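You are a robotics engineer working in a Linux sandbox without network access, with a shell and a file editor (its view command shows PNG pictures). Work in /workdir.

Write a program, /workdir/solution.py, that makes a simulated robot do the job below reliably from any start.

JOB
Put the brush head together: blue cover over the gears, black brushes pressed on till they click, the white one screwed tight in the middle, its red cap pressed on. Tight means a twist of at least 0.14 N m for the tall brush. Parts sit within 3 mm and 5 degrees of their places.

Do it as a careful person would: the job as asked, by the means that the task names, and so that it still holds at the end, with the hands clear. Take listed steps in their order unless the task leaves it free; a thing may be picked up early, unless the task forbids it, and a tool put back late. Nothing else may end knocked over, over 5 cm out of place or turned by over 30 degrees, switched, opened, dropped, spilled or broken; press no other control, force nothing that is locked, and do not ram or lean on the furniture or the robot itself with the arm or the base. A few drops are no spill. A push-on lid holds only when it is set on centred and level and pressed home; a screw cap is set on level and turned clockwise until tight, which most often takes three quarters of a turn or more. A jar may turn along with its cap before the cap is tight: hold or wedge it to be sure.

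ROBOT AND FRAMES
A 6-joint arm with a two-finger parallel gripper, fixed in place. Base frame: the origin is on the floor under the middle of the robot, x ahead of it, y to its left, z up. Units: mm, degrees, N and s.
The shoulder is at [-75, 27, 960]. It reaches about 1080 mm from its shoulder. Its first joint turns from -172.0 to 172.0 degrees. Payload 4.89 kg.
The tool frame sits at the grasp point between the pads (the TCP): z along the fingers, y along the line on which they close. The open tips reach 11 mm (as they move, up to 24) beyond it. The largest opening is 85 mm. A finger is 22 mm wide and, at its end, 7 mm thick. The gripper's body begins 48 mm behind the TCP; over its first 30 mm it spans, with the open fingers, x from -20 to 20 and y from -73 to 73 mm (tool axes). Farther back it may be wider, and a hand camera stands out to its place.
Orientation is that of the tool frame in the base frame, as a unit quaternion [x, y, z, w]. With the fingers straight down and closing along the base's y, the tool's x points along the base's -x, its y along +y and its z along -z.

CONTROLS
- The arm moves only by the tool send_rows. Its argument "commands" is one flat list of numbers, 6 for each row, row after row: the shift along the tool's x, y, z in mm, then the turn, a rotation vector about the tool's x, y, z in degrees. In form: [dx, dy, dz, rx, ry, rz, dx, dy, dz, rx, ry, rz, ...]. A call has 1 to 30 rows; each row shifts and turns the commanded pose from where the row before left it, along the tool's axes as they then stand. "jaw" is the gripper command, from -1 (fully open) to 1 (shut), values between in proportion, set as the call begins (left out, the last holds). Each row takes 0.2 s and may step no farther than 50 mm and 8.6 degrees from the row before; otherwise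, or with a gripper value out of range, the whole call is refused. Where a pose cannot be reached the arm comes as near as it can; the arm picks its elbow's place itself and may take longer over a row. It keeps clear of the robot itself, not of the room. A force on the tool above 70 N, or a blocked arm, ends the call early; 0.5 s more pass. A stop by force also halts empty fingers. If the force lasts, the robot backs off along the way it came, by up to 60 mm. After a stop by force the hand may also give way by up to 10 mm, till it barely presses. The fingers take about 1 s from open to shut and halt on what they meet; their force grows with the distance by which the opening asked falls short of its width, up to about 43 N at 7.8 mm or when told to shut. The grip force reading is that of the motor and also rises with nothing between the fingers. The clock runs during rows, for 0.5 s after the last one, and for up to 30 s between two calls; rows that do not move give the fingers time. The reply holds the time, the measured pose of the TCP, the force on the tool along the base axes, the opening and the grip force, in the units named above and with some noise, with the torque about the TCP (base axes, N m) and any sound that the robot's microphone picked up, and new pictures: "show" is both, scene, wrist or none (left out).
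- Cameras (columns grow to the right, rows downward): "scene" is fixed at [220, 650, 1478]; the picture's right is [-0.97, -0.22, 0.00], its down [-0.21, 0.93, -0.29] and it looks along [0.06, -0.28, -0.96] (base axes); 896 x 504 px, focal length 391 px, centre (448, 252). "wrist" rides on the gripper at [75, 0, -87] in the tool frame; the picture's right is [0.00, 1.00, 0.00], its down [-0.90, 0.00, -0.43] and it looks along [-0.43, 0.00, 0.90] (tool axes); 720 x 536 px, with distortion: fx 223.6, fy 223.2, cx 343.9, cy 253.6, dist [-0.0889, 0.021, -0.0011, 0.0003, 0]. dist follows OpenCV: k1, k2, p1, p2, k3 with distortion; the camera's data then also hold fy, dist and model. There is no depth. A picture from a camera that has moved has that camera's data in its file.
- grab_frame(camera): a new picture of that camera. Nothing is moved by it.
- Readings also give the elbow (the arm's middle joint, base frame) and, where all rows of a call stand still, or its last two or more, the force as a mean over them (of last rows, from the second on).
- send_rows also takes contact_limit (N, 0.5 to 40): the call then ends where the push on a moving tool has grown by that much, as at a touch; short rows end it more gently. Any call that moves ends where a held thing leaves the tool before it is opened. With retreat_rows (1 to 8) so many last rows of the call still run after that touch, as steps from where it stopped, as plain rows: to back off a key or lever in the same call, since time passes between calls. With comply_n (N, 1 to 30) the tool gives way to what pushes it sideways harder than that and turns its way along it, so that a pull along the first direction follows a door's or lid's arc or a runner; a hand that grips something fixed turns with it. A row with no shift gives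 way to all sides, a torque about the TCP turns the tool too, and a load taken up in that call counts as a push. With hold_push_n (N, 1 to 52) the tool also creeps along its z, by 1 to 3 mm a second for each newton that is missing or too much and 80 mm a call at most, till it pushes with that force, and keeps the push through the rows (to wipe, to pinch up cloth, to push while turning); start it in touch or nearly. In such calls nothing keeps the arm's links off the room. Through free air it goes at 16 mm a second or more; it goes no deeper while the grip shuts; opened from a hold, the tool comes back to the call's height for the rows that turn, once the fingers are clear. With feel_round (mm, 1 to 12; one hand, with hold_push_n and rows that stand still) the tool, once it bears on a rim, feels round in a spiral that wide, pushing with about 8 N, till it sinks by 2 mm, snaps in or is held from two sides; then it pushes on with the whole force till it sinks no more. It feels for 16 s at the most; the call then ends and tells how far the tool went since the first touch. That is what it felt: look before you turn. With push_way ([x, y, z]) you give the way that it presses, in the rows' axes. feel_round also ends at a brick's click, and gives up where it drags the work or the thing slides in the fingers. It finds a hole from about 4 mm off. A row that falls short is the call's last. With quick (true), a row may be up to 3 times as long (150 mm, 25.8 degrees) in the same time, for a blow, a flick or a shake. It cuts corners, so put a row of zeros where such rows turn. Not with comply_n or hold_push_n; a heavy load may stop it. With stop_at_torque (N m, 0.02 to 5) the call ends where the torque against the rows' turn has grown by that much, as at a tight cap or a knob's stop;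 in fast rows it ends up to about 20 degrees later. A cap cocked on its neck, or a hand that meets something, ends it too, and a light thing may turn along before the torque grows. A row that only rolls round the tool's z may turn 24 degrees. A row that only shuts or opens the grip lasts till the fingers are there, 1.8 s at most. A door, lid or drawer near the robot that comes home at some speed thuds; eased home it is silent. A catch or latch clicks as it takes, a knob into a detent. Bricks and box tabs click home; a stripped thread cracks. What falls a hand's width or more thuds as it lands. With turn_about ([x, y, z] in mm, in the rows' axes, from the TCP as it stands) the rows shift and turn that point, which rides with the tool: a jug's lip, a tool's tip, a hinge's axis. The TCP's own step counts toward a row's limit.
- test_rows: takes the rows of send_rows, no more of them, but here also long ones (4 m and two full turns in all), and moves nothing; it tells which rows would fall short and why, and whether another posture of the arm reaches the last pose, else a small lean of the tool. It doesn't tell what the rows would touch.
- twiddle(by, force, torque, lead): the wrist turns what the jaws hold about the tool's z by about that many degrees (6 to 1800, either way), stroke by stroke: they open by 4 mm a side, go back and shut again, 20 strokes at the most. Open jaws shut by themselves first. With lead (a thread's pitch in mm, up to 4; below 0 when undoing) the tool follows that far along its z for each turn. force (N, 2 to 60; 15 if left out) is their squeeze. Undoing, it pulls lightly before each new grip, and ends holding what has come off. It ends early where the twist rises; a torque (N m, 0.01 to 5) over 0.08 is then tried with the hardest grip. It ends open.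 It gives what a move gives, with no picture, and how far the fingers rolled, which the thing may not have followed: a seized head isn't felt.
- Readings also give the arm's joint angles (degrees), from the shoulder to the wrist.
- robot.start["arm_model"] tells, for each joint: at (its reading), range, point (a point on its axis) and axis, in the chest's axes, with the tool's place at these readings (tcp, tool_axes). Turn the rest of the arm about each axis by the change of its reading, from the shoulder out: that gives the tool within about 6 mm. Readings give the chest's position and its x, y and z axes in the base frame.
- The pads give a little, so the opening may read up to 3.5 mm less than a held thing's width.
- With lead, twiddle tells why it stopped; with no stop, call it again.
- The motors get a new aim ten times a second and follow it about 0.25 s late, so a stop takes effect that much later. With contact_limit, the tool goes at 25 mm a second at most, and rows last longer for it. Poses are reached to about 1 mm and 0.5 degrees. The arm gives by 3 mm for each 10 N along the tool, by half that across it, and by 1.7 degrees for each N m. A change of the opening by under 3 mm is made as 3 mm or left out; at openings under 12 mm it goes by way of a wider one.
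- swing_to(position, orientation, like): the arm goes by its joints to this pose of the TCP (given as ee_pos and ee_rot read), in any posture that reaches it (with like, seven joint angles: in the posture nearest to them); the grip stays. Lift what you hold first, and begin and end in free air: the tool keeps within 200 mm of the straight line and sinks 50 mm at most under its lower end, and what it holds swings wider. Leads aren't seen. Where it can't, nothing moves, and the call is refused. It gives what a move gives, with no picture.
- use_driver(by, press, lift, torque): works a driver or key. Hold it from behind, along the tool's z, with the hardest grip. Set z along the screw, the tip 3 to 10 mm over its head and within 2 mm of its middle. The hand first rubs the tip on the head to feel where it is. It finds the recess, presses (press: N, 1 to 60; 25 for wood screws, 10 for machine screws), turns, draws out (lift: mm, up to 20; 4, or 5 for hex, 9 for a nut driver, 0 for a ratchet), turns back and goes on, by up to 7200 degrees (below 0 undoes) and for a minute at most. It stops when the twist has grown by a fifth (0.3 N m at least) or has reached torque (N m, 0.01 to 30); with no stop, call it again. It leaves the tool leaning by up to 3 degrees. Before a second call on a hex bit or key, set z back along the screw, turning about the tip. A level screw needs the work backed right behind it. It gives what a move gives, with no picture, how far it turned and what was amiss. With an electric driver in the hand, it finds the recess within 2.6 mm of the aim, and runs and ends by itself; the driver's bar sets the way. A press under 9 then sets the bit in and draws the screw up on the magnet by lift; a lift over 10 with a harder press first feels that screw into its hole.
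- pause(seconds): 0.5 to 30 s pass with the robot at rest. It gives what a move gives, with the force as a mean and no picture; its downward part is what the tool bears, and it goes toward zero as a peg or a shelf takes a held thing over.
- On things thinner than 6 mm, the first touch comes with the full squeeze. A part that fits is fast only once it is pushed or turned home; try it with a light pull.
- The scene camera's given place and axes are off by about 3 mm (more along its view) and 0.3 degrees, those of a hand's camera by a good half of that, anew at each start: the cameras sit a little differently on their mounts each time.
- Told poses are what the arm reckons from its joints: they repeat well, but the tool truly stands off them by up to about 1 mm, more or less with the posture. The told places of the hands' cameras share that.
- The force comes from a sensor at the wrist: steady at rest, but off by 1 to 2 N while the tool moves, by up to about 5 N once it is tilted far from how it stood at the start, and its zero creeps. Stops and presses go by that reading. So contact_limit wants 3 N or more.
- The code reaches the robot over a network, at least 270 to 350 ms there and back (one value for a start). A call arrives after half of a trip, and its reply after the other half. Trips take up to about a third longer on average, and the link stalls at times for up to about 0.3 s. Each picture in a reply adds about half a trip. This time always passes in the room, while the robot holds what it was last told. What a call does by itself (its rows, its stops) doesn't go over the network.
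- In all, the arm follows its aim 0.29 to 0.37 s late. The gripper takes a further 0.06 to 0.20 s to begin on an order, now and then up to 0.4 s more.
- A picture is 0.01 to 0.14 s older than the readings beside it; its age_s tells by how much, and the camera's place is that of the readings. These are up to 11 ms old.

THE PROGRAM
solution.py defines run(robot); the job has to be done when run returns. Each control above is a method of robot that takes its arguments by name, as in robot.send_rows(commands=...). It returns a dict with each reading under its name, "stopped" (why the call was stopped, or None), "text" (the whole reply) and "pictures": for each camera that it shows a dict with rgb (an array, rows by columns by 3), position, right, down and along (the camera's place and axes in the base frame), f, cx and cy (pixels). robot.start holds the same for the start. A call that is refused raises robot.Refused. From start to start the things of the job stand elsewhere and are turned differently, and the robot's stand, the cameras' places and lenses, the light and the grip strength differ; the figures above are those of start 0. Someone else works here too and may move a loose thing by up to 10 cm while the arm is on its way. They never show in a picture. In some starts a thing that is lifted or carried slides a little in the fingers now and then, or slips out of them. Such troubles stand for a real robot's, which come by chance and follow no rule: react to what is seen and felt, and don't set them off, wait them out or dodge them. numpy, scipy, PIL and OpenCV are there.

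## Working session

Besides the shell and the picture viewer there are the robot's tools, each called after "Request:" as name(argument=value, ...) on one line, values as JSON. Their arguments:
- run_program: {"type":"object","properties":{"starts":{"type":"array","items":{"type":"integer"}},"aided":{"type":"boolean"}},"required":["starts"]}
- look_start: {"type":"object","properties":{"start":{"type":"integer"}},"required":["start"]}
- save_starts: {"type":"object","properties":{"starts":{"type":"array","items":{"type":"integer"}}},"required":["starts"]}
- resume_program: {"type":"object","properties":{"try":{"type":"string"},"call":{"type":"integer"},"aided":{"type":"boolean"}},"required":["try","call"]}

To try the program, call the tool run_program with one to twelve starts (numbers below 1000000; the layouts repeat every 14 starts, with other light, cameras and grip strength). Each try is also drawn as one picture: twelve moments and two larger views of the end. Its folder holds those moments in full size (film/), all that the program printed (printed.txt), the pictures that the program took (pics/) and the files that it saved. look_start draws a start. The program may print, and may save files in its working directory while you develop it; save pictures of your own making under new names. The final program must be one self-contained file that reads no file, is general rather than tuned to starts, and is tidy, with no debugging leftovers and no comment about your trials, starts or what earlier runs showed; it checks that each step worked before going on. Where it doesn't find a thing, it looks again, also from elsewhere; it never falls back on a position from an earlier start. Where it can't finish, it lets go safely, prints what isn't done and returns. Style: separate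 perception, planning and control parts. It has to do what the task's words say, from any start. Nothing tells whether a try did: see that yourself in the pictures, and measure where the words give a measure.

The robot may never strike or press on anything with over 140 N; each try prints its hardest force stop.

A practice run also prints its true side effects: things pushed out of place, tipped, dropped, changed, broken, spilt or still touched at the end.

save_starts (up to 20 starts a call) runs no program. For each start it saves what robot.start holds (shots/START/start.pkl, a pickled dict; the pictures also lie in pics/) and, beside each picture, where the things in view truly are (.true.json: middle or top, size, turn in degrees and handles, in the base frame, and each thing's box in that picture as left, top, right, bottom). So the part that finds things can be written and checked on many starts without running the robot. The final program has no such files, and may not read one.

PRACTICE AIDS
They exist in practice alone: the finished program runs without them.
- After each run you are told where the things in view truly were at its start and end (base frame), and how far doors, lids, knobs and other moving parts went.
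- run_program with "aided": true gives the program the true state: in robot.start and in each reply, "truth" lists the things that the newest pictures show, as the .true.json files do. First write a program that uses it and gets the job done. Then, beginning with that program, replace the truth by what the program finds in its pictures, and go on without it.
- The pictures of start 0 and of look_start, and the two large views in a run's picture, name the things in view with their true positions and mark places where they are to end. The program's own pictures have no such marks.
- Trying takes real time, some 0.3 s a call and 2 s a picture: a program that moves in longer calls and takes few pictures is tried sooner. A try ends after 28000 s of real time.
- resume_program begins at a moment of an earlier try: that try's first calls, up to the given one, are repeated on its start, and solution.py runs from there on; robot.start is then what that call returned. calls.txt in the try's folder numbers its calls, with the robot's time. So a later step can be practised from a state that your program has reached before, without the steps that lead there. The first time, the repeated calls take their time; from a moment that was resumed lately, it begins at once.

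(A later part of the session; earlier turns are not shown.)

```bash
cd /workdir && cat src/c_fit.py src/d_find.py
```

```text
# ---- Outlines: the edges that a thing shows to an eye, in the thing's own frame -------

Edge = namedtuple("Edge", "colour points tangents outward")


def spokes(count):
    angles = np.linspace(0, 2 * np.pi, count, endpoint=False)
    return np.column_stack([np.cos(angles), np.sin(angles), np.zeros(count)])


def keep(edge, mask):
    return Edge(edge.colour, *(np.broadcast_to(field, edge.points.shape)[mask] for field in edge[1:]))


def sight_lines(points, eye):
    """Points on the way from each point to the eye."""
    return points[:, None] + np.arange(2, 80, 3)[:, None] * unit(eye - points)[:, None]


def round_outline(kind, eye):
    edges = []
    for drum in kind.drums:
        lean = np.arccos(min(1, drum.radius / max(np.hypot(*eye[:2]), 1e-6)))
        heights = np.arange(drum.low + 2, drum.high - drum.rounding - 1, 3 if drum.radius < 20 else 5)[:, None]
        for angle in np.arctan2(eye[1], eye[0]) + (lean * np.array([-1, 1]) if lean else np.empty(0)):
            out = np.array([np.cos(angle), np.sin(angle), 0])
            edges.append(Edge(drum.colour, drum.radius * out + heights * Z, Z, out))
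        out = spokes(32 if drum.radius > 8 else 12)
        for height, way, rounding in ((drum.low, -Z, 0), (drum.high, Z, drum.rounding)):
            points = drum.radius * out + height * Z - rounding * (out + way)
            side, face = ((eye - points) * out).sum(1) > 0, (eye - points) @ way > 0
            normals = unit(np.cross(np.cross(Z, out), eye - points))
            points = points + rounding * normals * np.sign((normals * (out + way)).sum(1, keepdims=True))
            shown = side | face if drum.colour == "grey" else side ^ face
            edges.append(keep(Edge(drum.colour, points, np.cross(Z, out), out + way), shown))
    visible = []
    for edge in edges:
        lines = sight_lines(edge.points, eye)
        radii, heights = np.hypot(lines[..., 0], lines[..., 1]), lines[..., 2]
        covered = [(radii < drum.radius - 0.5) & (heights > drum.low + 0.2) & (heights < drum.high - 0.2)
                   for drum in kind.drums]
        visible.append(keep(edge, ~np.any(covered, axis=(0, 2)) | (len(kind.drums) == 1)))
    return visible


def cover_outline(eye):
    edges = []
    for out in spokes(4):
        along = np.cross(Z, out)
        depth = COVER_THICKNESS if eye @ out > COVER_HALF else 0
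        points = COVER_HALF * out + np.arange(-72, 73, 6)[:, None] * along - depth * Z
        edges.append(keep(Edge("blue", points, along, out), (abs(points[:, 1]) > 14) | (abs(out[1]) > 0.5)))
    out = spokes(16)
    for centre in SPINDLES:
        far_wall = (eye - centre) @ out.T < HOLE_RADIUS
        points = centre + HOLE_RADIUS * out - COVER_THICKNESS * far_wall[:, None] * Z
        edges.append(Edge("blue", points, np.cross(Z, out), -out))
    return edges


def drive_outline(eye):
    out, edges = spokes(48), []
    for centre in SPINDLES:
        points = centre + GEAR_RADIUS * out
        gaps = np.sort(np.linalg.norm(points[:, None] - SPINDLES, axis=2), axis=1)[:, 1]
        edges.append(keep(Edge("gear", points, np.cross(Z, out), out), gaps > GEAR_RADIUS + 9))
    return edges


def outline(kind, where, view):
    """The edges of a thing in the base frame, one Edge for each colour."""
    eye = apply(inverse(where), view.eye)
    edges = (cover_outline(eye) if kind is COVER else drive_outline(eye) if kind is DRIVE
             else round_outline(kind, eye))
    merged = []
    for colour in sorted({edge.colour for edge in edges}):
        points, tangents, outward = (
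            np.vstack([np.broadcast_to(edge[field], edge.points.shape) for edge in edges if edge.colour == colour])
            for field in (1, 2, 3))
        if len(points):
            merged.append(Edge(colour, apply(where, points), tangents @ where[:3, :3].T, outward @ where[:3, :3].T))
    return merged


# ---- Fitting: move an outline till it lies on the edges in the pictures ---------------

FAINT_EDGE = {"black": 2.5, "cream": 5, "gear": 4, "red": 6, "blue": 4, "grey": 3}
EDGE_BLUR = {"black": 1.5, "cream": 2.0, "gear": 1.0, "red": 1.0, "blue": 1.0, "grey": 1.0}

Probe = namedtuple("Probe", "points slopes offsets strengths scatter view")
Fit = namedtuple("Fit", "kind pose support count")


def probe(view, edge, reach):
    """Look across each point of an edge for borders up to reach pixels away.

    slopes tells how many pixels a point moves across the edge for each mm along a base axis.
    """
    pixels = view.project(edge.points)
    along = unit(view.project(edge.points + 0.1 * edge.tangents) - pixels)
    across = along[:, ::-1] * [1, -1]
    slopes = np.column_stack([((view.project(edge.points + 0.1 * axis) - pixels) * across).sum(1) / 0.1
                              for axis in (X, Y, Z)])
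    sense = np.where((slopes * edge.outward).sum(1) < 0, -1, 1)[:, None]
    steps = np.arange(-reach - 3, reach + 4)
    grid = pixels[:, None] + steps[:, None] * (sense * across)[:, None]
    tone = sum(sample(view.tone[edge.colour], grid + side * along[:, None]) for side in (-1.5, 0, 1.5)) / 3
    match, clear = sample(view.match[edge.colour], grid), sample(view.clear, grid)
    drop = (tone[:, 1:-3] - tone[:, 3:-1]) / 2
    if drop.ndim == 3:
        drop = np.sqrt((drop ** 2).mean(2))
    before, here, after = drop[:, :-2], drop[:, 1:-1], drop[:, 2:]
    peak = (here > before) & (here >= after) & (here > 0)
    offsets = steps[3:-3] + np.where(peak, 0.5 * (after - before) / np.maximum(2 * here - before - after, 1e-6), 0)
    strengths = peak * here ** 2 / (here ** 2 + FAINT_EDGE[edge.colour] ** 2) * match[:, :-6]
    strengths *= clear[:, :-6] * clear[:, 6:]
    if edge.colour in ("red", "blue"):
        strengths *= 1 - 0.8 * match[:, 6:]
    seen = clear[:, reach:reach + 7].min(1) > 0.5
    return Probe(edge.points[seen], (sense * slopes)[seen], offsets[seen], strengths[seen],
                 EDGE_BLUR[edge.colour], view)


def probes(kind, where, views, reach):
    found = [probe(view, edge, reach) for view in views for edge in outline(kind, where, view)]
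    return [p for p in found if len(p.points)]


def sensitivity(found, pivot):
    """Pixels across the edge for each mm and degree that the points move about the pivot."""
    moments = np.cross(found.points - pivot[:3, 3], found.slopes) * np.pi / 180
    return np.hstack([found.slopes @ pivot[:3, :3], moments @ pivot[:3, :3]])


def solve_step(found, jacobians, reach, so_far, spread):
    """The step that best brings probes onto their borders, the whole move held within spread."""
    jacobian = np.vstack(jacobians)
    offsets, strengths = np.vstack([p.offsets for p in found]), np.vstack([p.strengths for p in found])
    scatter = np.concatenate([np.full(len(p.points), p.scatter) for p in found])
    stiffness = 1 / np.asarray(spread, float) ** 2
    step = np.zeros(len(stiffness))
    for width in np.geomspace(reach / 2, reach / 4, 5):
        widths = np.hypot(width, 0.6 * scatter)[:, None]
        shares = strengths * np.exp(-0.5 * ((offsets - (jacobian @ step)[:, None]) / widths) ** 2)
        total = shares.sum(1) + 1e-9
        weights = total / (total + 0.25) / (3 * scatter ** 2)
        targets = (shares * offsets).sum(1) / total
        step = np.linalg.solve((jacobian.T * weights) @ jacobian + np.diag(stiffness),
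                               jacobian.T @ (weights * targets) - stiffness * so_far)
    return step


def rate(kind, where, views):
    """support is the share of the outline in sight that lies on a border of the right colour."""
    hits = [(p.strengths * np.exp(-0.5 * (p.offsets / (1.2 * p.scatter)) ** 2)).max(1)
            for p in probes(kind, where, views, 4)]
    hits = np.concatenate(hits + [np.empty(0)])
    return Fit(kind, where, hits.sum() / (len(hits) + 8), len(hits))


def fit(kind, guess, views, spread=(15, 15, 15, 12, 12, 12), pivot=None, reaches=(12, 8, 5, 3, 3)):
    """Refine a pose. spread: how far it is likely off, along and about the pivot's axes."""
    pivot = guess if pivot is None else pivot
    where, so_far = guess, np.zeros(6)
    for reach in reaches:
        found = probes(kind, where, views, reach)
        if not found:
            break
        frame = pivot @ pose(so_far[:3])
        so_far += solve_step(found, [sensitivity(p, frame) for p in found], reach, so_far, spread)
        where = pivot @ screw(so_far) @ inverse(pivot) @ guess
    return rate(kind, where, views)


def calibrate(drive, views):
    """Fit the drive together with the camera's offset on its mount; returns both poses."""
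    spread = (10, 10, 0.05, 0.02, 0.02, 5, 2, 2, 4, 0.2, 0.2, 0.2)
    drive = moved(drive, (GEAR_TOP - drive[2, 3]) * Z)
    so_far = np.zeros(12)
    for reach in (8, 6, 4, 4, 4):
        where = drive @ screw(so_far[:6])
        found = probes(DRIVE, where, views, reach)
        jacobians = [np.hstack([sensitivity(p, where), -sensitivity(p, p.view.camera)]) for p in found]
        so_far += solve_step(found, jacobians, reach, so_far, spread)
        for view in views:
            view.camera = view.told @ screw(so_far[6:])
    return drive @ screw(so_far[:6]), screw(so_far[6:])


# ---- Finding: first guesses from maps of the bench, then fits -------------------------

Bench = namedtuple("Bench", "front back end")

CELL = 4
FARTHEST = 1220
MAP_X, MAP_Y = np.arange(160, 960, CELL), np.arange(-200, 1300, CELL)


def level(height):
    return np.stack(np.meshgrid(MAP_X, MAP_Y, [height]), -1)[:, :, 0].astype(float)


def colour_map(views, colour, height, strict=0.5):
    """How much of this colour the views see at this height; strict weighs the one that sees least."""
    layers = np.array([view.look_up(colour, level(height)) for view in views])
    seen = np.isfinite(layers).sum(0)
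    mean = np.nansum(layers, 0) / np.maximum(seen, 1)
    least = np.where(np.isfinite(layers), layers, 1).min(0) * (seen > 0)
    return ((1 - strict) * mean + strict * least).astype(np.float32)


def best_places(image, bench, shape, yaws, count, floor, apart):
    """Slide a shape over a map at each yaw; returns (x, y, yaw) of the best matches.

    shape(x, y) gives the masks of the shape's inside and of the margin round it.
    """
    x, y = np.meshgrid(*[np.arange(-168, 169, CELL)] * 2)
    scores = []
    for yaw in np.radians(yaws):
        inside, margin = shape(x * np.cos(yaw) + y * np.sin(yaw), y * np.cos(yaw) - x * np.sin(yaw))
        kernel = inside / inside.sum() - 0.8 * margin / margin.sum()
        scores.append(cv2.filter2D(image, -1, kernel.astype(np.float32), borderType=cv2.BORDER_REPLICATE))
    best, which = np.max(scores, 0) * on_bench(bench, level(0), 25), np.argmax(scores, 0)
    places = []
    while len(places) < count and best.max() > floor:
        row, column = np.unravel_index(best.argmax(), best.shape)
        places.append((MAP_X[column], MAP_Y[row], yaws[which[row, column]]))
        cv2.circle(best, (int(column), int(row)), apart // CELL, 0, -1)
    return places


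def oblong(half_length, half_width):
    def shape(x, y):
        outside = np.maximum(abs(x) - half_length, abs(y) - half_width)
        return outside < -3, (outside > 4) & (outside < 14)
    return shape


def disc(radius):
    def shape(x, y):
        outside = np.hypot(x, y) - radius
        return outside < -2, (outside > 6) & (outside < 16)
    return shape


def gears(x, y):
    radii = np.min([np.hypot(x - cx, y - cy) for cx, cy, _ in SPINDLES], 0)
    return (radii > 10) & (radii < 26), (radii > 33) & (np.maximum(abs(x), abs(y)) < 72)


def straight_steps(views, axis, span):
    """For each row or column of the map: how clearly a step in colour, other than a board's, runs along it."""
    totals = []
    for view in views:
        pixels = view.project(level(BENCH_TOP))
        shade = np.log(sample(view.rgb, pixels) + 20)
        shade[sample(view.clear * (view.match["green"] < 0.5), pixels) < 0.5] = np.nan
        shade[:3] = shade[-3:] = shade[:, :3] = shade[:, -3:] = np.nan
        near, wide = (np.linalg.norm(np.roll(shade, gap, axis) - np.roll(shade, -gap, axis), axis=2) for gap in (1, 3))
        steps = np.minimum(np.minimum(near, wide) - 0.3 * wide, 0.3).compress(span, 1 - axis)
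        totals.append([np.nansum(steps, 1 - axis), np.isfinite(steps).sum(1 - axis)])
    total, count = np.sum(totals, 0)
    return np.maximum(total, 0) / (count + 20)


def find_bench(views):
    """The front and back edges of the bench (x) and its end (y)."""
    steps = straight_steps(views, 1, MAP_Y > 0)
    backs = np.interp(MAP_X + BENCH_DEPTH, MAP_X, steps, right=0)
    front = float(MAP_X[np.argmax(steps * backs)])
    steps = straight_steps(views, 0, (MAP_X > front + 20) & (MAP_X < front + BENCH_DEPTH - 20))
    return Bench(front, front + BENCH_DEPTH, float(MAP_Y[np.argmax(steps * (MAP_Y < 160))]))


def on_bench(bench, points, overhang=0):
    x, y = points[..., 0], points[..., 1]
    return ((x > bench.front - overhang) & (x < bench.back + overhang) & (y > bench.end - overhang)
            & (np.hypot(x, y) < FARTHEST))


def find_board(views, bench):
    """The pose of the green board with the pegs, or None."""
    places = best_places(colour_map(views, "green", BOARD_TOP, 0), bench, oblong(*BOARD_HALF),
                         range(0, 180, 3), 2, 0.25, 150)
    nearest = min(places, key=lambda place: place[1], default=None)
    return nearest and moved(turn(Z, nearest[2]), (*nearest[:2], 0))


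def guess_drives(views, bench):
    places = best_places(colour_map(views, "gear", GEAR_TOP), bench, gears, range(0, 90, 5), 4, 0.25, 40)
    return [moved(turn(Z, yaw), (x, y, GEAR_TOP)) for x, y, yaw in places]


def guess_covers(views, bench):
    places = best_places(colour_map(views, "blue", 772), bench, oblong(COVER_HALF, COVER_HALF), range(0, 90, 5), 2, 0.4, 80)
    return [moved(turn(Z, yaw), (x, y, 772)) for x, y, yaw in places]


def guess_caps(views, bench):
    return [pose((x, y, 766)) for x, y, _ in best_places(colour_map(views, "red", 767), bench, disc(14), [0], 3, 0.35, 40)]


def guess_brushes(kind, views, bench):
    """Brushes that lie and brushes that stand, in turns."""
    bristles, colour = kind.drums[0], "dark" if kind is BLACK else kind.colour
    middle, half = (bristles.low + bristles.high) / 2, (bristles.high - bristles.low) / 2
    places = best_places(colour_map(views, colour, 780), bench, oblong(half, bristles.radius), range(0, 180, 10), 12, 0.25, 44)
    lying = [aimed((x, y, 780), turn(Z, yaw)[:3, 0]) for x, y, yaw in places]
    height = BOARD_TOP - kind.drums[1].low + middle
    column = np.mean([colour_map(views, colour, height + share * half, 0.2) for share in (-0.8, -0.3, 0.3, 0.8)], 0)
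    standing = [pose((x, y, height)) for x, y, _ in best_places(column, bench, disc(bristles.radius), [0], 5, 0.15, 44)]
    return [guess @ pose(-middle * Z) for pair in itertools.zip_longest(lying, standing) for guess in pair if guess is not None]


def fin_evidence(cover, views):
    """The contrast within the blue at the places where the fins would stand."""
    x, y = np.meshgrid(np.arange(-13, 13.1, 2), np.arange(-12, 12.1))
    total = 0
    for view, side in itertools.product(views, (-1, 1)):
        points = np.stack([side * FIN_MIDDLE[0] + x, y, np.full_like(x, 10)], -1)
        pixels = view.project(apply(cover, points))
        usable = sample(view.clear * view.match["blue"], pixels) > 0.9
        shade = np.log(sample(view.rgb[..., 2], pixels) + 5)
        pairs = usable[1:] & usable[:-1]
        total += (abs(np.diff(shade, axis=0)) * pairs).sum() / (pairs.sum() + 50)
    return total


def fit_cover(guess, views):
    plate = fit(COVER, guess, views, reaches=(16, 12, 8, 5, 3, 3)).pose
    return fit(COVER, max((plate, plate @ turn(Z, 90)), key=lambda where: fin_evidence(where, views)), views, reaches=(3, 3))


def fit_brush(kind, guess, views):
    """A fit that also tries the brush end for end, shifted and tilted."""
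    turns = [pose(shift * Z) @ turn(X, flip) for flip in (0, 180) for shift in (-12, 0, 12)]
    tilts = [turn(axis, angle) for axis in (X, Y) for angle in (-14, 14)]
    best = fit(kind, guess, views)
    if best.support < 0.4 and filling(best, views) > 0.6:
        rivals = [aimed(guess[:3, 3], turn(Z, yaw)[:3, 0]) for yaw in range(0, 180, 30)]
        rivals += [guess @ pose(shift * Z) @ turn(X, flip) for flip in (0, 180) for shift in (-36, -18, 18, 36)]
        best = max(best, *(fit(kind, where, views) for where in rivals), key=lambda found: found.support)
    while best.support > 0.25 and filling(best, views) > 0.5:
        rivals = [best.pose @ change for change in turns]
        if best.support < 0.62:
            rivals += [moved(best.pose, side * 12 * axis) for axis in (X, Y, Z) for side in (-1, 1)]
            rivals += [best.pose @ pose(end * Z) @ tilt @ pose(-end * Z) for tilt in tilts for end in (-50, 50)]
        rival = max((fit(kind, where, views, reaches=(6, 4)) for where in rivals), key=lambda found: found.support)
        if rival.support < best.support + 0.02:
            break
        best = fit(kind, rival.pose, views, reaches=(4, 3))
    return best


def hole_evidence(cap, views):
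    """Above 0 where the cap's base shows its dark hole; below 0 where it doesn't, or where the top does."""
    total = 0
    for view, side in itertools.product(views, (-1, 1)):
        points = apply(cap, np.array([3, 10.5])[:, None, None] * spokes(12) + side * CAP.drums[0].high * Z)
        middle, ring = np.log(sample(view.rgb[..., 0], view.project(points)) + 10).mean(1)
        facing = ramp(side * unit(view.eye - cap[:3, 3]) @ cap[:3, 2], 0.15, 0.5)
        total += facing * (ring - middle - 0.35 if side < 0 else -max(0, ring - middle))
    return total / max(len(views), 1)


def fit_cap(guess, views):
    """A fit that tries the cap upright, on its head and on its side; in doubt it stands upright."""
    middle = pose(guess[:3, 3])
    starts = [guess, middle, middle @ turn(X, 180)] + [middle @ turn(Z, yaw) @ turn(Y, 90) for yaw in range(0, 360, 45)]
    return max((fit(CAP, start, views, (10, 10, 10, 25, 25, 1), reaches=(8, 5, 3, 3, 3)) for start in starts),
               key=lambda found: found.support + 0.2 * hole_evidence(found.pose, views) + 0.025 * (found.pose[2, 2] > 0.8))


def fit_drive(guess, views):
    return fit(DRIVE, guess, views, (10, 10, 2, 0.02, 0.02, 5), reaches=(6, 4, 3))


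def filling(found, views):
    """How well the colour matches all over a round part's main drum."""
    drum = found.kind.drums[0]
    heights = np.linspace(drum.low + 5, drum.high - 5, 8)[:, None, None] * Z
    points = apply(found.pose, heights + 0.7 * drum.radius * spokes(8))
    matches = np.array([view.look_up(drum.colour, points) for view in views])
    return np.nansum(matches) / (np.isfinite(matches).sum() + 1)


def showing(where, views, share=0.3):
    """The views that show more than this share of the room round a pose."""
    points = apply(where, 35 * np.vstack([np.eye(3), -np.eye(3)]))[None]
    return [view for view in views if sample(view.clear, view.project(points)).mean() > share]


def sightings(thing, views):
    return len(showing(thing.pose, views, 0.7))


def overlap(a, b):
    """Whether two fitted parts would have to share their room."""
    if not a.kind.drums or not b.kind.drums:
        return a.kind is b.kind and distance(a.pose, b.pose) < 30
    cores = [apply(f.pose, np.linspace(f.kind.drums[0].low + 12, f.kind.drums[0].high - 12, 9)[:, None] * Z)
             for f in (a, b)]
    gap = np.linalg.norm(cores[0][:, None] - cores[1], axis=2).min()
    return gap < 0.75 * (a.kind.drums[0].radius + b.kind.drums[0].radius)


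def plausible(found, views, bench):
    if not on_bench(bench, found.pose[:3, 3], 20) or found.pose[2, 3] < BENCH_TOP:
        return False
    if not found.kind.drums:
        return found.support > 0.36 and sightings(found, views) > (found.kind is DRIVE)
    return found.support > 0.47 and sightings(found, views) > 1 and filling(found, views) > 0.5


def find(kind, views, bench, count=1, hints=(), taken=()):
    """Up to count things of a kind, the clearest first. hints: poses to try first; taken: things to pass over."""
    guess, refine = {DRIVE: (guess_drives, fit_drive), COVER: (guess_covers, fit_cover), CAP: (guess_caps, fit_cap)}.get(
        kind, (partial(guess_brushes, kind), partial(fit_brush, kind)))
    accepted = []
    for where in [*hints, *guess(views, bench)]:
        sure = [thing for thing in accepted if thing.support > 0.62]
        if len(sure) >= count:
            break
        if any(overlap(Fit(kind, where, 0, 0), thing) for thing in [*sure, *taken]):
            continue
        found = refine(where, showing(where, views))
        rivals = [thing for thing in accepted if overlap(found, thing)]
        if (plausible(found, views, bench) and all(found.support > thing.support for thing in rivals)
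                and not any(overlap(found, thing) for thing in taken)):
            accepted = [thing for thing in accepted if not overlap(found, thing)] + [found]
    return sorted(accepted, key=lambda thing: -thing.support)[:count]
```

```bash
cd /workdir && cat src/e_plan.py
```

```text
# ======================================================================================
# Planning
# ======================================================================================

# ---- Kinematics of the arm, in the posture with the elbow up --------------------------

SHOULDER = np.array([60, 0, 960.0])
UPPER_ARM, FOREARM, SIDE_STEP, WRIST_LINK, HAND_LENGTH = 425, 392, 134, 100, 242.1
JOINT_LOW, JOINT_HIGH = np.array([-165, -90, 9, -60, 14, -172]), np.array([165, 108, 158, 266, 164, 172])


def arm_frames(joints):
    """The tool's pose, the points elbow, first and last wrist joint, and the arm plane's normal."""
    q1, q2, q3, q4, q5, q6 = np.radians(joints)
    out, side = np.array([np.cos(q1), np.sin(q1), 0]), np.array([-np.sin(q1), np.cos(q1), 0])
    elbow = SHOULDER + UPPER_ARM * (np.sin(q2) * out + np.cos(q2) * Z)
    wrist = elbow + FOREARM * (np.sin(q2 + q3) * out + np.cos(q2 + q3) * Z)
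    pitch = q2 + q3 - q4
    link, down = np.cos(pitch) * out - np.sin(pitch) * Z, -np.sin(pitch) * out - np.cos(pitch) * Z
    hand = wrist + SIDE_STEP * side + WRIST_LINK * link
    z = np.sin(q5) * down + np.cos(q5) * side
    rolled = np.cos(q5) * down - np.sin(q5) * side
    x, y = -np.cos(q6) * link - np.sin(q6) * rolled, np.sin(q6) * link - np.cos(q6) * rolled
    return pose(hand + HAND_LENGTH * z, np.column_stack([x, y, z])), elbow, wrist, hand, side


def joints_for(tool):
    """The joint angles for a pose of the tool, or None if it is out of reach."""
    z = tool[:3, 2]
    hand = tool[:3, 3] - HAND_LENGTH * z - SHOULDER
    if np.hypot(*hand[:2]) < SIDE_STEP + 20:
        return None
    q1 = np.arctan2(hand[1], hand[0]) - np.arcsin(SIDE_STEP / np.hypot(*hand[:2]))
    out, side = np.array([np.cos(q1), np.sin(q1), 0]), np.array([-np.sin(q1), np.cos(q1), 0])
    pitch = np.arctan2(-z @ out, -z[2])
    link = np.cos(pitch) * out - np.sin(pitch) * Z
    wrist = hand - WRIST_LINK * link
    bend = ((wrist @ out) ** 2 + wrist[2] ** 2 - UPPER_ARM ** 2 - FOREARM ** 2) / (2 * UPPER_ARM * FOREARM)
    if abs(bend) > 1:
        return None
    q3 = np.arccos(bend)
    q2 = np.arctan2(wrist @ out, wrist[2]) - np.arctan2(FOREARM * np.sin(q3), UPPER_ARM + FOREARM * bend)
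    q6 = np.arctan2(tool[:3, 1] @ link, -tool[:3, 0] @ link)
    return np.degrees([q1, q2, q3, q2 + q3 - pitch, np.arccos(np.clip(z @ side, -1, 1)), q6])


def within_limits(joints):
    return joints is not None and bool(np.all((joints > JOINT_LOW) & (joints < JOINT_HIGH)))


# ---- Room: solids that the robot's balls have to keep off -----------------------------

Solid = namedtuple("Solid", "pose half round")

HAND_BALLS = np.array([(0, -18, -82, 26), (0, 18, -82, 26), (0, 0, -102, 42), (0, 0, -130, 45), (0, 0, -165, 45),
                       (0, 0, -200, 52), (80, 0, -98, 30), (55, 0, -120, 22), (-45, 0, -105, 28)], float)
NO_BALLS = np.empty((0, 4))


def block(low, high):
    low, high = np.array(low, float), np.array(high, float)
    return Solid(pose((low + high) / 2), (high - low) / 2, False)


def post(where, radius, low, high):
    return Solid(where @ pose((low + high) / 2 * Z), np.array([radius, 1e3, (high - low) / 2]), True)


def furniture(bench, parts=()):
    """The bench; behind it a counter with a post, a machine and a shelf; the robot's stand.

    The counter begins no nearer than the parts that lie against it reach.
    """
    front, back, end = bench
    counter = max([back + 26] + [part.pose[0, 3] + part.kind.drums[0].radius for part in parts if part.kind.drums])
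    return [block((front, end, 0), (back, end + BENCH_LENGTH, BENCH_TOP)),
            block((min(counter, back + 38), -900, 0), (2000, 2000, 862)),
            block((back + 25, end + 645, 0), (2000, end + 707, 2000)),
            block((back + 105, -900, 0), (2000, 2000, 2000)),
            block((back, -900, 1450), (2000, 2000, 2000)),
            block((-250, -150, 0), (190, 150, 830))]


def board_solids(board):
    return [Solid(board @ pose(BENCH_TOP * Z), np.array([*BOARD_HALF, BOARD_TOP - BENCH_TOP]), False)] + [
        post(board @ pose((x, y, 0)), 6.5, BENCH_TOP, PEG_TOP) for x, y in PEGS]


def solids(kind, where):
    if kind is DRIVE:
        return [Solid(where @ pose(-16 * Z), np.array([82, 82, 17]), False)] + [
            post(where @ pose(place), 5, 0, tip - GEAR_TOP) for place, tip in zip(SPINDLES, SPINDLE_TIPS)]
    if kind is COVER:
        plate = Solid(where @ pose(-COVER_THICKNESS / 2 * Z), np.array([COVER_HALF, COVER_HALF, COVER_THICKNESS / 2]), False)
        return [plate] + [Solid(where @ pose(FIN_MIDDLE * [side, 1, 1]), FIN_HALF, False) for side in (-1, 1)]
    return [post(where, drum.radius + 0.5, drum.low, drum.high) for drum in kind.drums]


def part_balls(kind, where):
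    """Balls that wrap a part."""
    if kind is COVER:
        balls = [(x, y, 0, 16) for x, y in itertools.product(np.linspace(-68, 68, 7), repeat=2)]
        balls += [(side * FIN_MIDDLE[0], 0, 10, 18) for side in (-1, 1)]
    else:
        balls = [(0, 0, z, drum.radius + 3) for drum in kind.drums
                 for z in np.linspace(drum.low + 6, drum.high - 6, int((drum.high - drum.low) / 15) + 1)]
    balls = np.array(balls, float)
    return np.column_stack([apply(where, balls[:, :3]), balls[:, 3]])


class Room:
    """A set of solids, and how far the robot with given openings and a load stays from them."""

    def __init__(self, obstacles, openings, load=NO_BALLS):
        self.axes = np.array([solid.pose[:3, :3] for solid in obstacles])
        self.origins = np.array([inverse(solid.pose)[:3, 3] for solid in obstacles])
        self.halves = np.array([solid.half for solid in obstacles])
        self.round = np.array([solid.round for solid in obstacles])
        self.hand = np.vstack([*map(finger_balls, np.atleast_1d(openings)), HAND_BALLS, load])

    def gap(self, balls):
        local = balls[:, :3] @ self.axes + self.origins[:, None]
        local[self.round, :, 0] = np.hypot(local[self.round, :, 0], local[self.round, :, 1])
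        local[self.round, :, 1] = 0
        beyond = abs(local) - self.halves[:, None]
        gaps = np.linalg.norm(np.maximum(beyond, 0), axis=2) + np.minimum(beyond.max(2), 0)
        return (gaps - balls[:, 3]).min()

    def clearance(self, joints):
        tool, elbow, wrist, hand, side = arm_frames(joints)
        centres = apply(tool, self.hand[:, :3])
        forearm = np.linspace(elbow, wrist, 9)
        links = np.vstack([forearm, np.linspace(SHOULDER, elbow, 6) + SIDE_STEP * side,
                           [wrist + share * SIDE_STEP * side for share in (-0.1, 0.5, 1)], hand])
        own = (np.linalg.norm(centres[:, None] - links[:-3], axis=2) - self.hand[:, 3:]).min() - 60
        return min(own, self.gap(np.vstack([np.column_stack([centres, self.hand[:, 3]]),
                                            np.column_stack([links, np.full(len(links), 64)])])))

    def worst(self, poses):
        """The least clearance along a short series of poses; -inf if the arm can't follow it."""
        joints = [joints_for(tool) for tool in poses]
        if not all(within_limits(q) for q in joints) or abs(np.diff(joints, axis=0)).max(initial=0) > 45:
            return -np.inf
        return min(self.clearance(q) for q in joints)


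# ---- Routes ---------------------------------------------------------------------------

def joint_path(corners):
    """Postures close together on the straight lines from corner to corner."""
    counts = abs(np.diff(corners, axis=0) * [1, 1, 0.7, 0.35, 0.35, 0.25]).max(1).astype(int) + 5
    return np.vstack([corners[0], *(np.linspace(a, b, count + 1)[1:] for a, b, count in zip(corners, corners[1:], counts))])


def straight_ways(first, last, centre):
    """Ways on which the point centre of the tool frame goes straight, lifted more and more."""
    tools = [arm_frames(joints)[0] for joints in joint_path([first, last])]
    shares = np.linspace(0, 1, len(tools))[:, None]
    hump = np.sin(np.pi / 2 * np.minimum(1, 3.5 * np.minimum(shares, 1 - shares)))
    for lift in (0, 30, 60, 100, 150, 210):
        line = np.linspace(apply(tools[0], centre), apply(tools[-1], centre), len(tools)) + lift * hump * Z
        yield [joints_for(moved(tool, point - apply(tool, centre))) for tool, point in zip(tools, line)]


def detours(first, last):
    """Ways of the joints through two postures picked at random, with the upper arm raised more and more."""
    random = np.random.default_rng(0)
    for spread in np.linspace(0.1, 1.6, 800):
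        between = first + np.sort(random.uniform(0, 1, (2, 6)), axis=0) * (last - first)
        yield joint_path([first, *(between + spread * random.normal((0, -14, 0, 0, 0, 0), (5, 7, 12, 25, 20, 10), (2, 6))), last])


def route(room, start, goal, centre=np.zeros(3)):
    """Poses that lead from one free pose to another, or None."""
    first, last = joints_for(start), joints_for(goal)
    if first is None or last is None:
        return None
    low, high = np.minimum.reduce([first, last, JOINT_LOW]) - 1, np.maximum.reduce([first, last, JOINT_HIGH]) + 1
    at_start, at_goal = room.clearance(first), room.clearance(last)
    for way in itertools.chain(straight_ways(first, last, centre), detours(first, last)):
        if any(joints is None for joints in way) or np.any((way < low) | (way > high)) or abs(np.diff(way, axis=0)).max() > 25:
            continue
        steps = np.arange(len(way))
        needed = np.minimum(at_start + 2 * steps, at_goal + 2 * steps[::-1]).clip(max=15) - 1
        if all(room.clearance(way[i]) >= needed[i] for i in np.argsort(-steps % 7, kind="stable")):
            return [arm_frames(joints)[0] for joints in way[1:]]
    return None


def travel(start, goal):
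    """The largest turn of a joint between two poses."""
    first, last = joints_for(start), joints_for(goal)
    return np.inf if first is None or last is None else abs(last - first).max()


def crowding(clearance, least=1.5):
    """The cost of a clearance."""
    return np.inf if clearance < least else 6 * max(0, 1 - clearance / 14) ** 2


# ---- Places to look from --------------------------------------------------------------

def camera_at(eye, forward, heading):
    """The tool pose that has the camera at eye, its side of the hand toward heading (degrees)."""
    return aimed(eye, forward, turn(Z, heading)[:3, 0]) @ pose(-CAMERA_IN_TOOL)


def lookouts(target, away, lean, bearing, headings):
    """Tool poses with the camera aimed at the target, leaning from straight above toward bearing."""
    way = (turn(Z, bearing) @ turn(Y, lean))[:3, 2]
    return [camera_at(np.asarray(target) + away * way, -way, heading) for heading in headings]


def sweep(shift=0):
    """Poses that survey the bench from end to end, each with stand-ins that lean further."""
    stops = [(500, 50, -8), (560, 210, 0), (480, 340, 0), (560, 470, 0), (470, 590, 8), (510, 720, 24)]
    return [[camera_at((x + shift - 3 * extra, y - 3 * extra, 1110 + extra), turn(X, lean + extra)[:3, :3] @ -Z, -90)
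             for extra in (0, 8, 16)] for x, y, lean in stops]


# ---- Grasps ---------------------------------------------------------------------------

# hold: the tool's pose in the part's frame; width: what the jaws meet; opening: on the way in.
Grasp = namedtuple("Grasp", "hold width opening cost")
Plan = namedtuple("Plan", "cost part grasp place aside", defaults=[False])

APPROACH, LIFT = 60, 55


def round_hold(floor, slant, bearing):
    """The hand on a round part, slanted off its axis, the camera toward the part's lower end.

    The lowest corner of the pads stays at the height floor.
    """
    tool = turn(Y, slant) @ aimed((0, 0, 0), -Z, X)
    corner = np.array([22 * np.cos(np.radians(slant)) - 11, 0, floor])
    return turn(Z, bearing) @ moved(tool, corner - apply(tool, (11, 0, fingertip(25))))


def fin_hold(across, slant):
    """The hand on the cover's fin at +x, slanted about the closing line, the camera on top."""
    tool = turn(Z, across) @ turn(Y, slant) @ aimed((0, 0, 0), -Z, -X)
    sine, cosine = np.sin(np.radians(slant)), np.cos(np.radians(slant))
    lowest = turn(Z, across)[:3, 0] * (11 * cosine - 3 * sine) + (FIN_MIDDLE[0], 0, 2.5)
    return moved(tool, lowest - apply(tool, (-11, 0, fingertip(25))))


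def from_above(found, where, most=70):
    """The grasps that come at a part from above, the better ones first."""
    leans = [angle_between((where @ grasp.hold)[:3, 2], -Z) for grasp in found]
    found = [grasp._replace(cost=grasp.cost + max(0, lean - 40) / 25) for grasp, lean in zip(found, leans) if lean < most]
    return sorted(found, key=lambda grasp: grasp.cost)


def mounting_grasps(kind, where):
    """The ways to hold a part by its top so that it can be set on its seat."""
    if kind is COVER:
        return from_above([Grasp(turn(Z, fin) @ fin_hold(across, slant) @ turn(Z, flip), width, width + 18,
                                 extra + slant / 30 + flip / 600)
                           for fin in (0, 180) for across, width, extra in ((90, 30, 0), (270, 30, 0), (0, 8, 0.4))
                           for flip, slants in ((0, (0, 12, 24, 36, 46, 56)), (180, (0, 12, 24, 36))) for slant in slants], where)
    floor, width = (-9, 30) if kind is CAP else (kind.drums[0].high + 4.5, 22)
    slants = (0, 15, 30, 45, 60) if kind is CAP else (55, 45, 65, 78, 90)
    top = bearing_of(where[2, :3])
    return from_above([Grasp(round_hold(floor, slant, top + roll), width, width + spare, 0.35 * rank + extra)
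                       for rank, slant in enumerate(slants) for roll in range(-180, 180, 15)
                       for spare, extra in ((22, 0), (11, 1))], where)


def side_grasps(kind, where):
    """The ways to hold a part anywhere, good only for laying it down elsewhere."""
    if kind is COVER:
        return mounting_grasps(kind, where)
    found, top = [], bearing_of(where[2, :3])
    for drum in kind.drums[:2]:
        width, inset = 2 * drum.radius, min(12, (drum.high - drum.low) / 4)
        rest = [post(pose(), other.radius, other.low, other.high) for other in kind.drums if other is not drum]
        heights = np.linspace(drum.low + inset, drum.high - inset, int((drum.high - drum.low) / 25) + 2)
        for height, slant, (depth, spare, extra) in itertools.product(heights, (90, 65, 115, 135), ((9, 14, 0), (5, 9, 1))):
            tool = moved(turn(Y, slant) @ aimed((0, 0, 0), -Z, X) @ pose((depth - fingertip(width)) * Z), height * Z)
            fingers = finger_balls(width)
            if rest and Room(rest, width).gap(np.column_stack([apply(tool, fingers[:, :3]), fingers[:, 3]])) < 3:
                continue
            found += [Grasp(turn(Z, top + roll) @ tool @ turn(Z, flip), width, width + spare,
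                            (abs(height) + abs(slant - 90) + abs(roll) / 2) / 50 + extra)
                      for roll, flip in itertools.product(range(-180, 180, 12), (0, 180))]
    return from_above(found, where, 66)


def pick_poses(tool):
    return [tool @ pose(-share * APPROACH * Z) for share in (1, 0.6, 0.3, 0.12, 0)] + [
        moved(tool, share * LIFT * Z) for share in (0.2, 0.5, 1)]


def strain(tool):
    """The cost of a posture near the arm's limits."""
    joints = joints_for(tool)
    return (max(0, 30 - joints[2]) + max(0, abs(joints[4] - 90) - 45) + max(0, abs(joints[5]) - 150)) / 15


def choose_place(seat, room, hold, start, least=3):
    """The best of a seat's equivalent places for a part held like this: (cost, place)."""
    best = (np.inf, None)
    for yaw in range(0, 360, 90 if seat.kind is COVER else 15):
        place = seat.pose @ turn(Z, yaw)
        tool = place @ hold
        poses = [moved(tool, share * seat.entry * Z) for share in (1, 0.5, 0)] + [tool @ pose(-35 * Z)]
        cost = crowding(room.worst(poses), least)
        if cost < np.inf:
            cost += strain(poses[0]) + travel(start, poses[0]) / 90
            best = min(best, (cost, place), key=lambda option: option[0])
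    return best


def laid(kind, spot, yaw, hold):
    """A part held like this and laid on a spot of the bench: its pose, and an easy pose to take it again."""
    if kind is COVER:
        place = moved(turn(Z, yaw), spot + COVER_THICKNESS * Z)
        return place, place @ turn(Z, 0 if hold[0, 3] > 0 else 180) @ fin_hold(90, 12)
    lying = aimed(spot + kind.drums[0].radius * Z, turn(Z, yaw)[:3, 0], Z)
    return lying @ turn(Z, -bearing_of(-hold[:3, 2])), lying @ round_hold(kind.drums[0].high + 4.5, 55, 0)


def choose_spot(kind, bench, room, hold, start):
    """The nearest clear spot on the bench to lay a part held like this: (cost, place)."""
    spots = [np.array([x, y, BENCH_TOP]) for x in np.arange(bench.front + 90, bench.back - 70, 35)
             for y in np.arange(bench.end + 120, 900 if kind is COVER else 780, 35)]
    for spot in sorted(spots, key=lambda spot: np.linalg.norm(spot - start[:3, 3])):
        options = [laid(kind, spot, yaw, hold) for yaw in range(0, 360, 30)]
        for place, again in sorted(options, key=lambda option: travel(start, option[0] @ hold)):
            balls = part_balls(kind, place)
            balls[:, 2] += BENCH_TOP + 27 - (balls[:, 2] - balls[:, 3]).min()
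            if (room.gap(balls) > 25 and room.worst([moved(again, rise * Z) for rise in (20, 20 + LIFT)]) > 20
                    and room.worst([again @ pose(-APPROACH * Z)]) > 20 and room.worst(pick_poses(place @ hold)) > 1.5):
                return 1, place
    return np.inf, None


def choose_grasp(part, grasps, others, destination, start, failed):
    """The best plan to take a part somewhere, unlike the tool poses that have failed, or None.

    destination(room, hold, start) gives the cost and the place for the part.
    """
    best, rooms = Plan(np.inf, part, None, None), {}
    for grasp in grasps(part.kind, part.pose):
        if grasp.cost + 1 >= best.cost:
            break
        tool = part.pose @ grasp.hold
        openings = (grasp.width, grasp.opening)
        room = rooms.get(openings) or rooms.setdefault(openings, Room(others, openings))
        cost = grasp.cost + crowding(room.worst([tool]))
        cost += 3 * sum(np.linalg.norm(step_between(tool, other)) < 20 for other in failed)
        if cost + 1 < best.cost:
            cost += crowding(room.worst(pick_poses(tool))) - crowding(room.worst([tool]))
        if cost + 1 < best.cost:
            extra, place = destination(room, grasp.hold, tool)
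            cost += extra + strain(moved(tool, LIFT * Z)) + travel(start, tool) / 400
            best = min(best, Plan(cost, part, grasp, place), key=lambda plan: plan.cost)
    return best if best.grasp else None


def choose_press(room, top, start):
    """The pose that puts the shut fingertips on a point from above, or None."""
    options = []
    for slant, bearing in itertools.product((0, 15, 30, 45), range(0, 360, 15)):
        tool = turn(Z, bearing) @ turn(Y, slant) @ aimed((0, 0, 0), -Z, X)
        tool = moved(tool, top - apply(tool, (11 if slant else 0, 0, fingertip(0))))
        cost = crowding(room.worst([moved(tool, rise * Z) for rise in (25, -12)]), 0)
        if cost < np.inf:
            options.append((cost + strain(tool) + slant / 60 + travel(start, tool) / 60, tool))
    return min(options, key=lambda option: option[0], default=(0, None))[1]


def choose_stroke(room, brush, start):
    """How to hold the mounted white brush for clockwise strokes: (hold, degrees a stroke) or None."""
    for slant, stroke in ((0, 120), (15, 120), (15, 90), (28, 90), (28, 60), (40, 60)):
        options = []
        for bearing in range(0, 360, 15):
            hold = round_hold(WHITE.drums[0].high + 4, slant, bearing)
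            poses = [brush @ turn(Z, -angle) @ hold for angle in np.linspace(0, stroke, 5)]
            if min(room.worst(poses), room.worst([moved(poses[0], 50 * Z), poses[0]])) > 4:
                options.append((max(strain(tool) for tool in poses) + travel(start, poses[0]) / 200, hold))
        if options:
            return min(options, key=lambda option: option[0])[1], stroke
    return None


# ---- Seats ----------------------------------------------------------------------------

# Heights over the final pose. entry: where the part can come in sideways; mouth: where it first
# can meet a spindle or pin; slack: the most at which a part that has slid on comes to rest.
Seat = namedtuple("Seat", "kind pose entry mouth slack")


def seats(drive):
    """All seats in the drive's frame and in the order of assembly, far black brushes first."""
    def above(place, height):
        return pose(place + (height - GEAR_TOP) * Z)

    spindles = sorted(SPINDLES[1:], key=lambda place: -np.linalg.norm(apply(drive, place) - SHOULDER))
    return [Seat(COVER, above(SPINDLES[0], COVER_SEAT), 75, 39, 3.5),
            *(Seat(BLACK, above(place, BRUSH_SEAT + 74), 65, 32, 8) for place in spindles),
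            Seat(WHITE, above(SPINDLES[0], BRUSH_SEAT + 98), 175, 20, 12),
            Seat(CAP, above(SPINDLES[0], CAP_SEAT + 12), 40, 12, 6.5)]


def rests_on(part, seat):
    off = part.pose[:3, 3] - seat.pose[:3, 3]
    return (part.kind is not COVER and np.hypot(*off[:2]) < 6 and -5 < off[2] < seat.slack + 2
            and angle_between(part.pose[:3, 2], Z) < (25 if part.kind is CAP else 6))


def lies_on_drive(part, drive):
    balls = part_balls(part.kind, inverse(drive) @ part.pose)
    return bool(np.any((abs(balls[:, :2]).max(1) < COVER_HALF) & (balls[:, 2] > 0)))
```

```bash
cd /workdir && cat src/f_arm.py; sed -n 1,250p src/g_job.py
```

```text
# ======================================================================================
# Control
# ======================================================================================

class Setback(Exception):
    """A step did not go as planned."""


class DeadEnd(Setback):
    """A step failed in a way that trying again won't mend."""


class Arm:
    """Moves the tool and keeps the newest readings."""

    STILL = np.zeros(6)

    def __init__(self, robot):
        self.robot = robot
        self.clicks = 0
        self._read(robot.start)

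    def _read(self, reply):
        self.tool = pose(reply["ee_pos"], Rotation.from_quat(reply["ee_rot"]).as_matrix())
        self.opening = reply["opening"]
        self.force = np.array(reply.get("mean force", reply["force"]), float)
        self.torque = np.array(reply["wrist_torque"], float)
        self.stopped = reply.get("stopped")
        sounds = [line for line in reply.get("text", "").splitlines() if line.startswith("heard")]
        self.clicks += any("snap" in line or "click" in line for line in sounds)

    def send(self, rows, **options):
        """Send rows; returns whether they ran to their end."""
        for first in range(0, len(rows), 30):
            commands = [float(value) for value in np.ravel(rows[first:first + 30])]
            self._read(self.robot.send_rows(commands=commands, **options))
            if self.stopped and "left the tool" in self.stopped:
                raise Setback("it slipped out of the fingers")
            if self.stopped:
                return False
        return True

    def _rows(self, poses, pace):
        """Rows through the poses, each of at most pace mm and 8 degrees."""
        def size(a, b):
            step = step_between(a, b)
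            return max(np.linalg.norm(step[:3]) / pace, np.linalg.norm(step[3:]) / 8)

        rows, here = [], self.tool
        for index, goal in enumerate(poses):
            if index + 1 < len(poses) and size(here, poses[index + 1]) <= 1:
                continue
            count, step = int(size(here, goal)) + 1, step_between(here, goal)
            stops = [here @ screw(step * share) for share in np.linspace(0, 1, count + 1)]
            rows += [step_between(a, b) for a, b in zip(stops, stops[1:])]
            here = goal
        return rows

    def follow(self, poses, pace=40):
        """Go through free air and come to rest."""
        if not self.send(self._rows(poses, pace) + [self.STILL] * 2):
            raise Setback(self.stopped)
        miss = step_between(self.tool, poses[-1])
        if np.linalg.norm(miss[:3]) > 6 or np.linalg.norm(miss[3:]) > 3:
            raise Setback("the arm fell short of its goal")

    def feel(self, goal, limit, pace=2):
        """Go straight toward a pose till the tool meets something; returns whether it did."""
        return not self.send(self._rows([goal], pace), contact_limit=limit)

    def nudge(self, shift):
        """Shift the commanded pose along the base axes, also under load, and read the force."""
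        count = int(np.linalg.norm(shift) / 4) + 1
        row = np.r_[np.asarray(shift) @ self.tool[:3, :3] / count, 0, 0, 0]
        self.send([row] * count + [self.STILL] * 3)

    def rest(self):
        self.send([self.STILL] * 3)
        return self.force

    def grip(self, opening):
        self.send([self.STILL] * 3, jaw=float(np.clip(1 - 2 * opening / FULL_OPENING, -1, 1)))

    def unload(self, free):
        """Give way till the force is back at its reading in free air."""
        for _ in range(8):
            push = self.rest() - free
            if np.linalg.norm(push) < 3:
                return
            self.nudge(push * [0.3, 0.3, 0.45])

    def picture(self):
        return self.robot.grab_frame(camera="wrist")["pictures"]["wrist"]


# ======================================================================================
# The job
# ======================================================================================

NEEDED = {COVER: 1, BLACK: 4, WHITE: 1, CAP: 1}
HOPS = [(0, 0), (3.5, 0), (-3.5, 0), (0, 3.5), (0, -3.5), (7, 0), (-7, 0), (4, 4), (-4, -4), (4, -4), (-4, 4)]
PRESS_FORCE = 56
TIGHT_TORQUE = 0.23
THREAD_PITCH = 1.7
ATTEMPTS = 12
AWKWARD = 8


class Workplace:
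    """What is known of the bench and the things on it, kept up by looking."""

    def __init__(self, arm):
        self.arm = arm
        self.balance, self.mount = None, np.eye(4)
        self.bench = self.board = self.drive = None
        self.loose, self.mounted, self.views = [], [], []

    def obstacles(self, but=()):
        if self.bench is None:
            return furniture(Bench(280, 280 + BENCH_DEPTH, -30)) + [block((250, -200, 0), (900, 1400, 960))]
        found = furniture(self.bench, self.loose)
        if self.board is not None:
            found += board_solids(self.board)
        if self.drive is not None:
            found += solids(DRIVE, self.drive)
        for thing in self.loose + self.mounted:
            if not any(thing is other for other in but):
                found += solids(thing.kind, thing.pose)
        return found

    def room(self, load=NO_BALLS):
        return Room(self.obstacles(), self.arm.opening, load)

    def go_to_any(self, options):
        """Go to the first of these poses that can be reached; returns whether there was one."""
        room = self.room()
        for goal in options:
            way = room.worst([goal]) > 14 and route(room, self.arm.tool, goal)
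            if way:
                self.arm.follow(way)
                return True
        return False

    def view(self, hide_mounted=True):
        view = View(self.arm.picture(), self.arm.opening, self.arm.tool, self.balance, self.mount)
        for seat in self.mounted if hide_mounted else ():
            if seat.kind is not COVER:
                balls = part_balls(seat.kind, seat.pose)
                view.hide(balls[:, :3], balls[:, 3])
        return view

    def forget(self, part):
        self.loose = [thing for thing in self.loose if thing is not part]

    def complete(self):
        return len(self.loose) + len(self.mounted) == sum(NEEDED.values())

    def explore(self):
        """The first survey: find the bench, the drive and the loose parts."""
        shots = []
        for shift in (0, 90, -90):
            for options in sweep(shift):
                if self.go_to_any(options):
                    shots.append((self.arm.picture(), self.arm.opening, self.arm.tool))
            self.balance = grey_balance([shot[0] for shot in shots])
            views = [View(*shot, self.balance) for shot in shots]
            bench = find_bench(views)
            drives = find(DRIVE, views, bench)
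            if drives:
                break
        else:
            raise Setback("the drive is nowhere to be seen")
        self.bench, self.drive = bench, drives[0].pose
        self.note(views)
        self.measure_drive(views)
        self.note(views)
        if not self.complete():
            self.survey(-70, views)

    def measure_drive(self, far_views):
        """Look at the gears with the hand turned all ways: this also tells the camera's offset."""
        home = bearing_of(SHOULDER - self.drive[:3, 3])
        views = list(far_views)
        for heading, side in ((-80, -70), (10, 0), (100, 70), (190, 0)):
            options = [tool for away in (200, 260, 320) for lean, bearing in ((20, side), (25, side / 2), (35, 0))
                       for tool in lookouts(self.drive[:3, 3], away, lean, home + bearing,
                                            (home + 180 + heading, home + 150 + heading))]
            if self.go_to_any(options):
                views.append(self.view())
        self.drive, self.mount = calibrate(self.drive, views)

    def follow_drive(self):
        """See whether the drive, or the cover on it, has shifted; if so, shift all that stands on it."""
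        kind, expected = (COVER, self.mounted[0].pose) if self.mounted else (DRIVE, self.drive)
        for found in find(kind, self.look_round(self.drive[:3, 3], 3), self.bench, hints=[expected]):
            step = step_between(expected, found.pose)
            yaw = (bearing_of(found.pose[:3, 0]) - bearing_of(expected[:3, 0]) + 45) % 90 - 45
            if 2.5 < np.hypot(*step[:2]) + abs(yaw) and np.hypot(*step[:2]) < 130 and abs(step[2]) < 4:
                shift = expected @ screw((*step[:2], 0, 0, 0, yaw)) @ inverse(expected)
                self.drive = shift @ self.drive
                self.mounted = [seat._replace(pose=shift @ seat.pose) for seat in self.mounted]

    def note(self, views):
        """Take in what these views show; things that they don't cover are remembered."""
        self.views, before, self.loose = views, self.loose, []
        for kind, needed in NEEDED.items():
            count = needed - sum(seat.kind is kind for seat in self.mounted)
            known = [thing for thing in before if thing.kind is kind]
            hints = [thing.pose for thing in known if sightings(thing, views) > 1]
            found = find(kind, views, self.bench, count, hints, self.mounted) if count else []
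            unseen = [thing for thing in known
                      if sightings(thing, views) < 2 and not any(overlap(thing, other) for other in found)]
            self.loose += (found + unseen)[:count]
        if len(views) > 3:
            self.board = find_board(views, self.bench)

    def survey(self, shift, earlier=()):
        self.arm.grip(FULL_OPENING)
        self.note([*earlier] + [self.view() for options in sweep(shift) if self.go_to_any(options)])

    def look_round(self, point, count=2, close=False):
        """Views of a point from different sides."""
        blockers = Room(furniture(self.bench)[1:] + [solid for seat in self.mounted if seat.kind is not COVER
                                                     for solid in solids(seat.kind, seat.pose)], 0)
        stands = [(270, 22), (300, 8), (300, 38), (370, 22)] + [(190, 42)] * close
        options = [tool for away, lean in stands for bearing in range(0, 360, 45)
                   for tool in lookouts(point, away, lean, bearing, range(0, 360, 90))]
        views = []
        for _ in range(count):
            def cost(tool):
                sight = apply(tool, CAMERA_IN_TOOL) - point
                line = np.column_stack([point + np.linspace(0.1, 1, 12)[:, None] * sight, np.zeros(12)])
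                spread = min((angle_between(sight, view.eye - point) for view in views), default=90)
                return (travel(self.arm.tool, tool) / 60 + np.linalg.norm(sight) / 100
                        + max(0, 45 - blockers.gap(line)) / 10 + max(0, 38 - spread) / 4)

            if self.go_to_any(sorted(options, key=cost)):
                views.append(self.view())
        return views


class Assembler:
    """Takes the parts to their seats, one after the other."""

    def __init__(self, robot):
        self.arm = Arm(robot)
        self.place = Workplace(self.arm)
        self.part = self.grasp = self.hold = self.gripped = self.held_width = None
        self.failed_holds = []

    # ---- Picking ----

    def best_plan(self, parts, grasps, destination):
        plans = [choose_grasp(part, grasps, self.place.obstacles(but=[part]), destination(part), self.arm.tool,
                              self.failed_holds) for part in parts]
        return min(filter(None, plans), key=lambda plan: plan.cost, default=None)

    def choose(self, seat):
        """The easiest way to take a part to this seat; else to lay one, or what is in the way, aside."""
        loose, drive = self.place.loose, self.place.drive
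        parts = [part for part in loose if part.kind is seat.kind]
        for part in parts:
            if rests_on(part, seat):
                return Plan(0, part, None, seat.pose)
        fallen = [thing for thing in loose if lies_on_drive(thing, drive) and thing.kind is not COVER]
        neighbours = [thing for thing in loose if thing.kind in (BLACK, WHITE)
                      and any(0 < distance(thing.pose, part.pose) < 130 for part in parts)]
        for group in (fallen, parts, neighbours):
            direct = self.best_plan([part for part in group if part.kind is seat.kind], mounting_grasps,
                                    lambda part: partial(choose_place, seat))
            if direct and direct.cost < AWKWARD:
                return direct
            aside = self.best_plan(group, side_grasps, lambda part: partial(choose_spot, part.kind, self.place.bench))
            if aside and (not direct or aside.cost + 3 < direct.cost):
                return aside._replace(aside=True)
            if direct:
                return direct
        return None

    def locate(self, seat):
        """A plan for this seat from fresh views: first of where a part was seen, then of the whole bench."""
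        for shift in (None, 0, 80, -80):
            if shift is not None:
                self.place.survey(shift)
            plan = self.choose(seat)
            for _ in range(3):
                known = [plan.part] if plan else [thing for thing in self.place.loose if thing.kind is seat.kind]
                if not known:
                    break
                small = known[0].kind is CAP
                self.place.note(self.place.look_round(known[0].pose[:3, 3], 3 if small else 2, close=small))
                plan = self.choose(seat)
                if not plan:
                    break
                if sightings(plan.part, self.place.views) >= 2:
                    return plan
        raise DeadEnd("none is in sight and within reach")

    def pick(self, plan):
        arm, part, grasp = self.arm, plan.part, plan.grasp
        arm.grip(grasp.opening)
        way = route(self.place.room(), arm.tool, pick_poses(part.pose @ grasp.hold)[0])
        if not way:
            self.failed_holds.append(part.pose @ grasp.hold)
            raise Setback("there is no free way to it")
        arm.follow(way)
        view = self.place.view()
        where = fit(part.kind, part.pose, self.place.views + [view], (3, 3, 3, 3, 3, 3), reaches=(4, 3)).pose
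        if fit(part.kind, where, [view], (1, 1, 1, 1, 1, 1), reaches=(4, 3)).support < 0.35:
            raise Setback("it is not where it was")
        tool = where @ grasp.hold
        arm.follow([tool @ pose(-0.8 * APPROACH * Z)])
        arm.feel(tool, 6, pace=4)
        if distance(arm.tool, tool) < 3:
            arm.grip(25 if part.kind is CAP else max(0, grasp.width - 22))
            if grasp.width - 5 < arm.opening < grasp.width + 3:
                self.part, self.grasp, self.held_width = part, grasp, arm.opening
                self.hold = self.gripped = inverse(where) @ arm.tool
                self.place.forget(part)
                self.lift_clear()
                return
            arm.grip(grasp.opening)
        self.failed_holds.append(tool)
        arm.follow([tool @ pose(-APPROACH * Z)], pace=15)
        raise Setback("the fingers did not get hold of it")

    def holding(self):
        return self.part is not None and self.arm.opening > self.held_width - 2.2

    def check_grip(self):
        if not self.holding():
            raise Setback("it slipped out of the fingers")

    def load(self):
        return part_balls(self.part.kind, inverse(self.hold))

    def lift_clear(self):
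        """Raise the held part till it is clear of what stands round it."""
        room, start = self.place.room(self.load()), self.arm.tool
        rise = next((rise for rise in range(LIFT, 200, 20) if room.worst([moved(start, rise * Z)]) > 8), LIFT)
        self.arm.feel(moved(start, rise * Z), 20, pace=5)
        self.arm.rest()
        self.check_grip()
```

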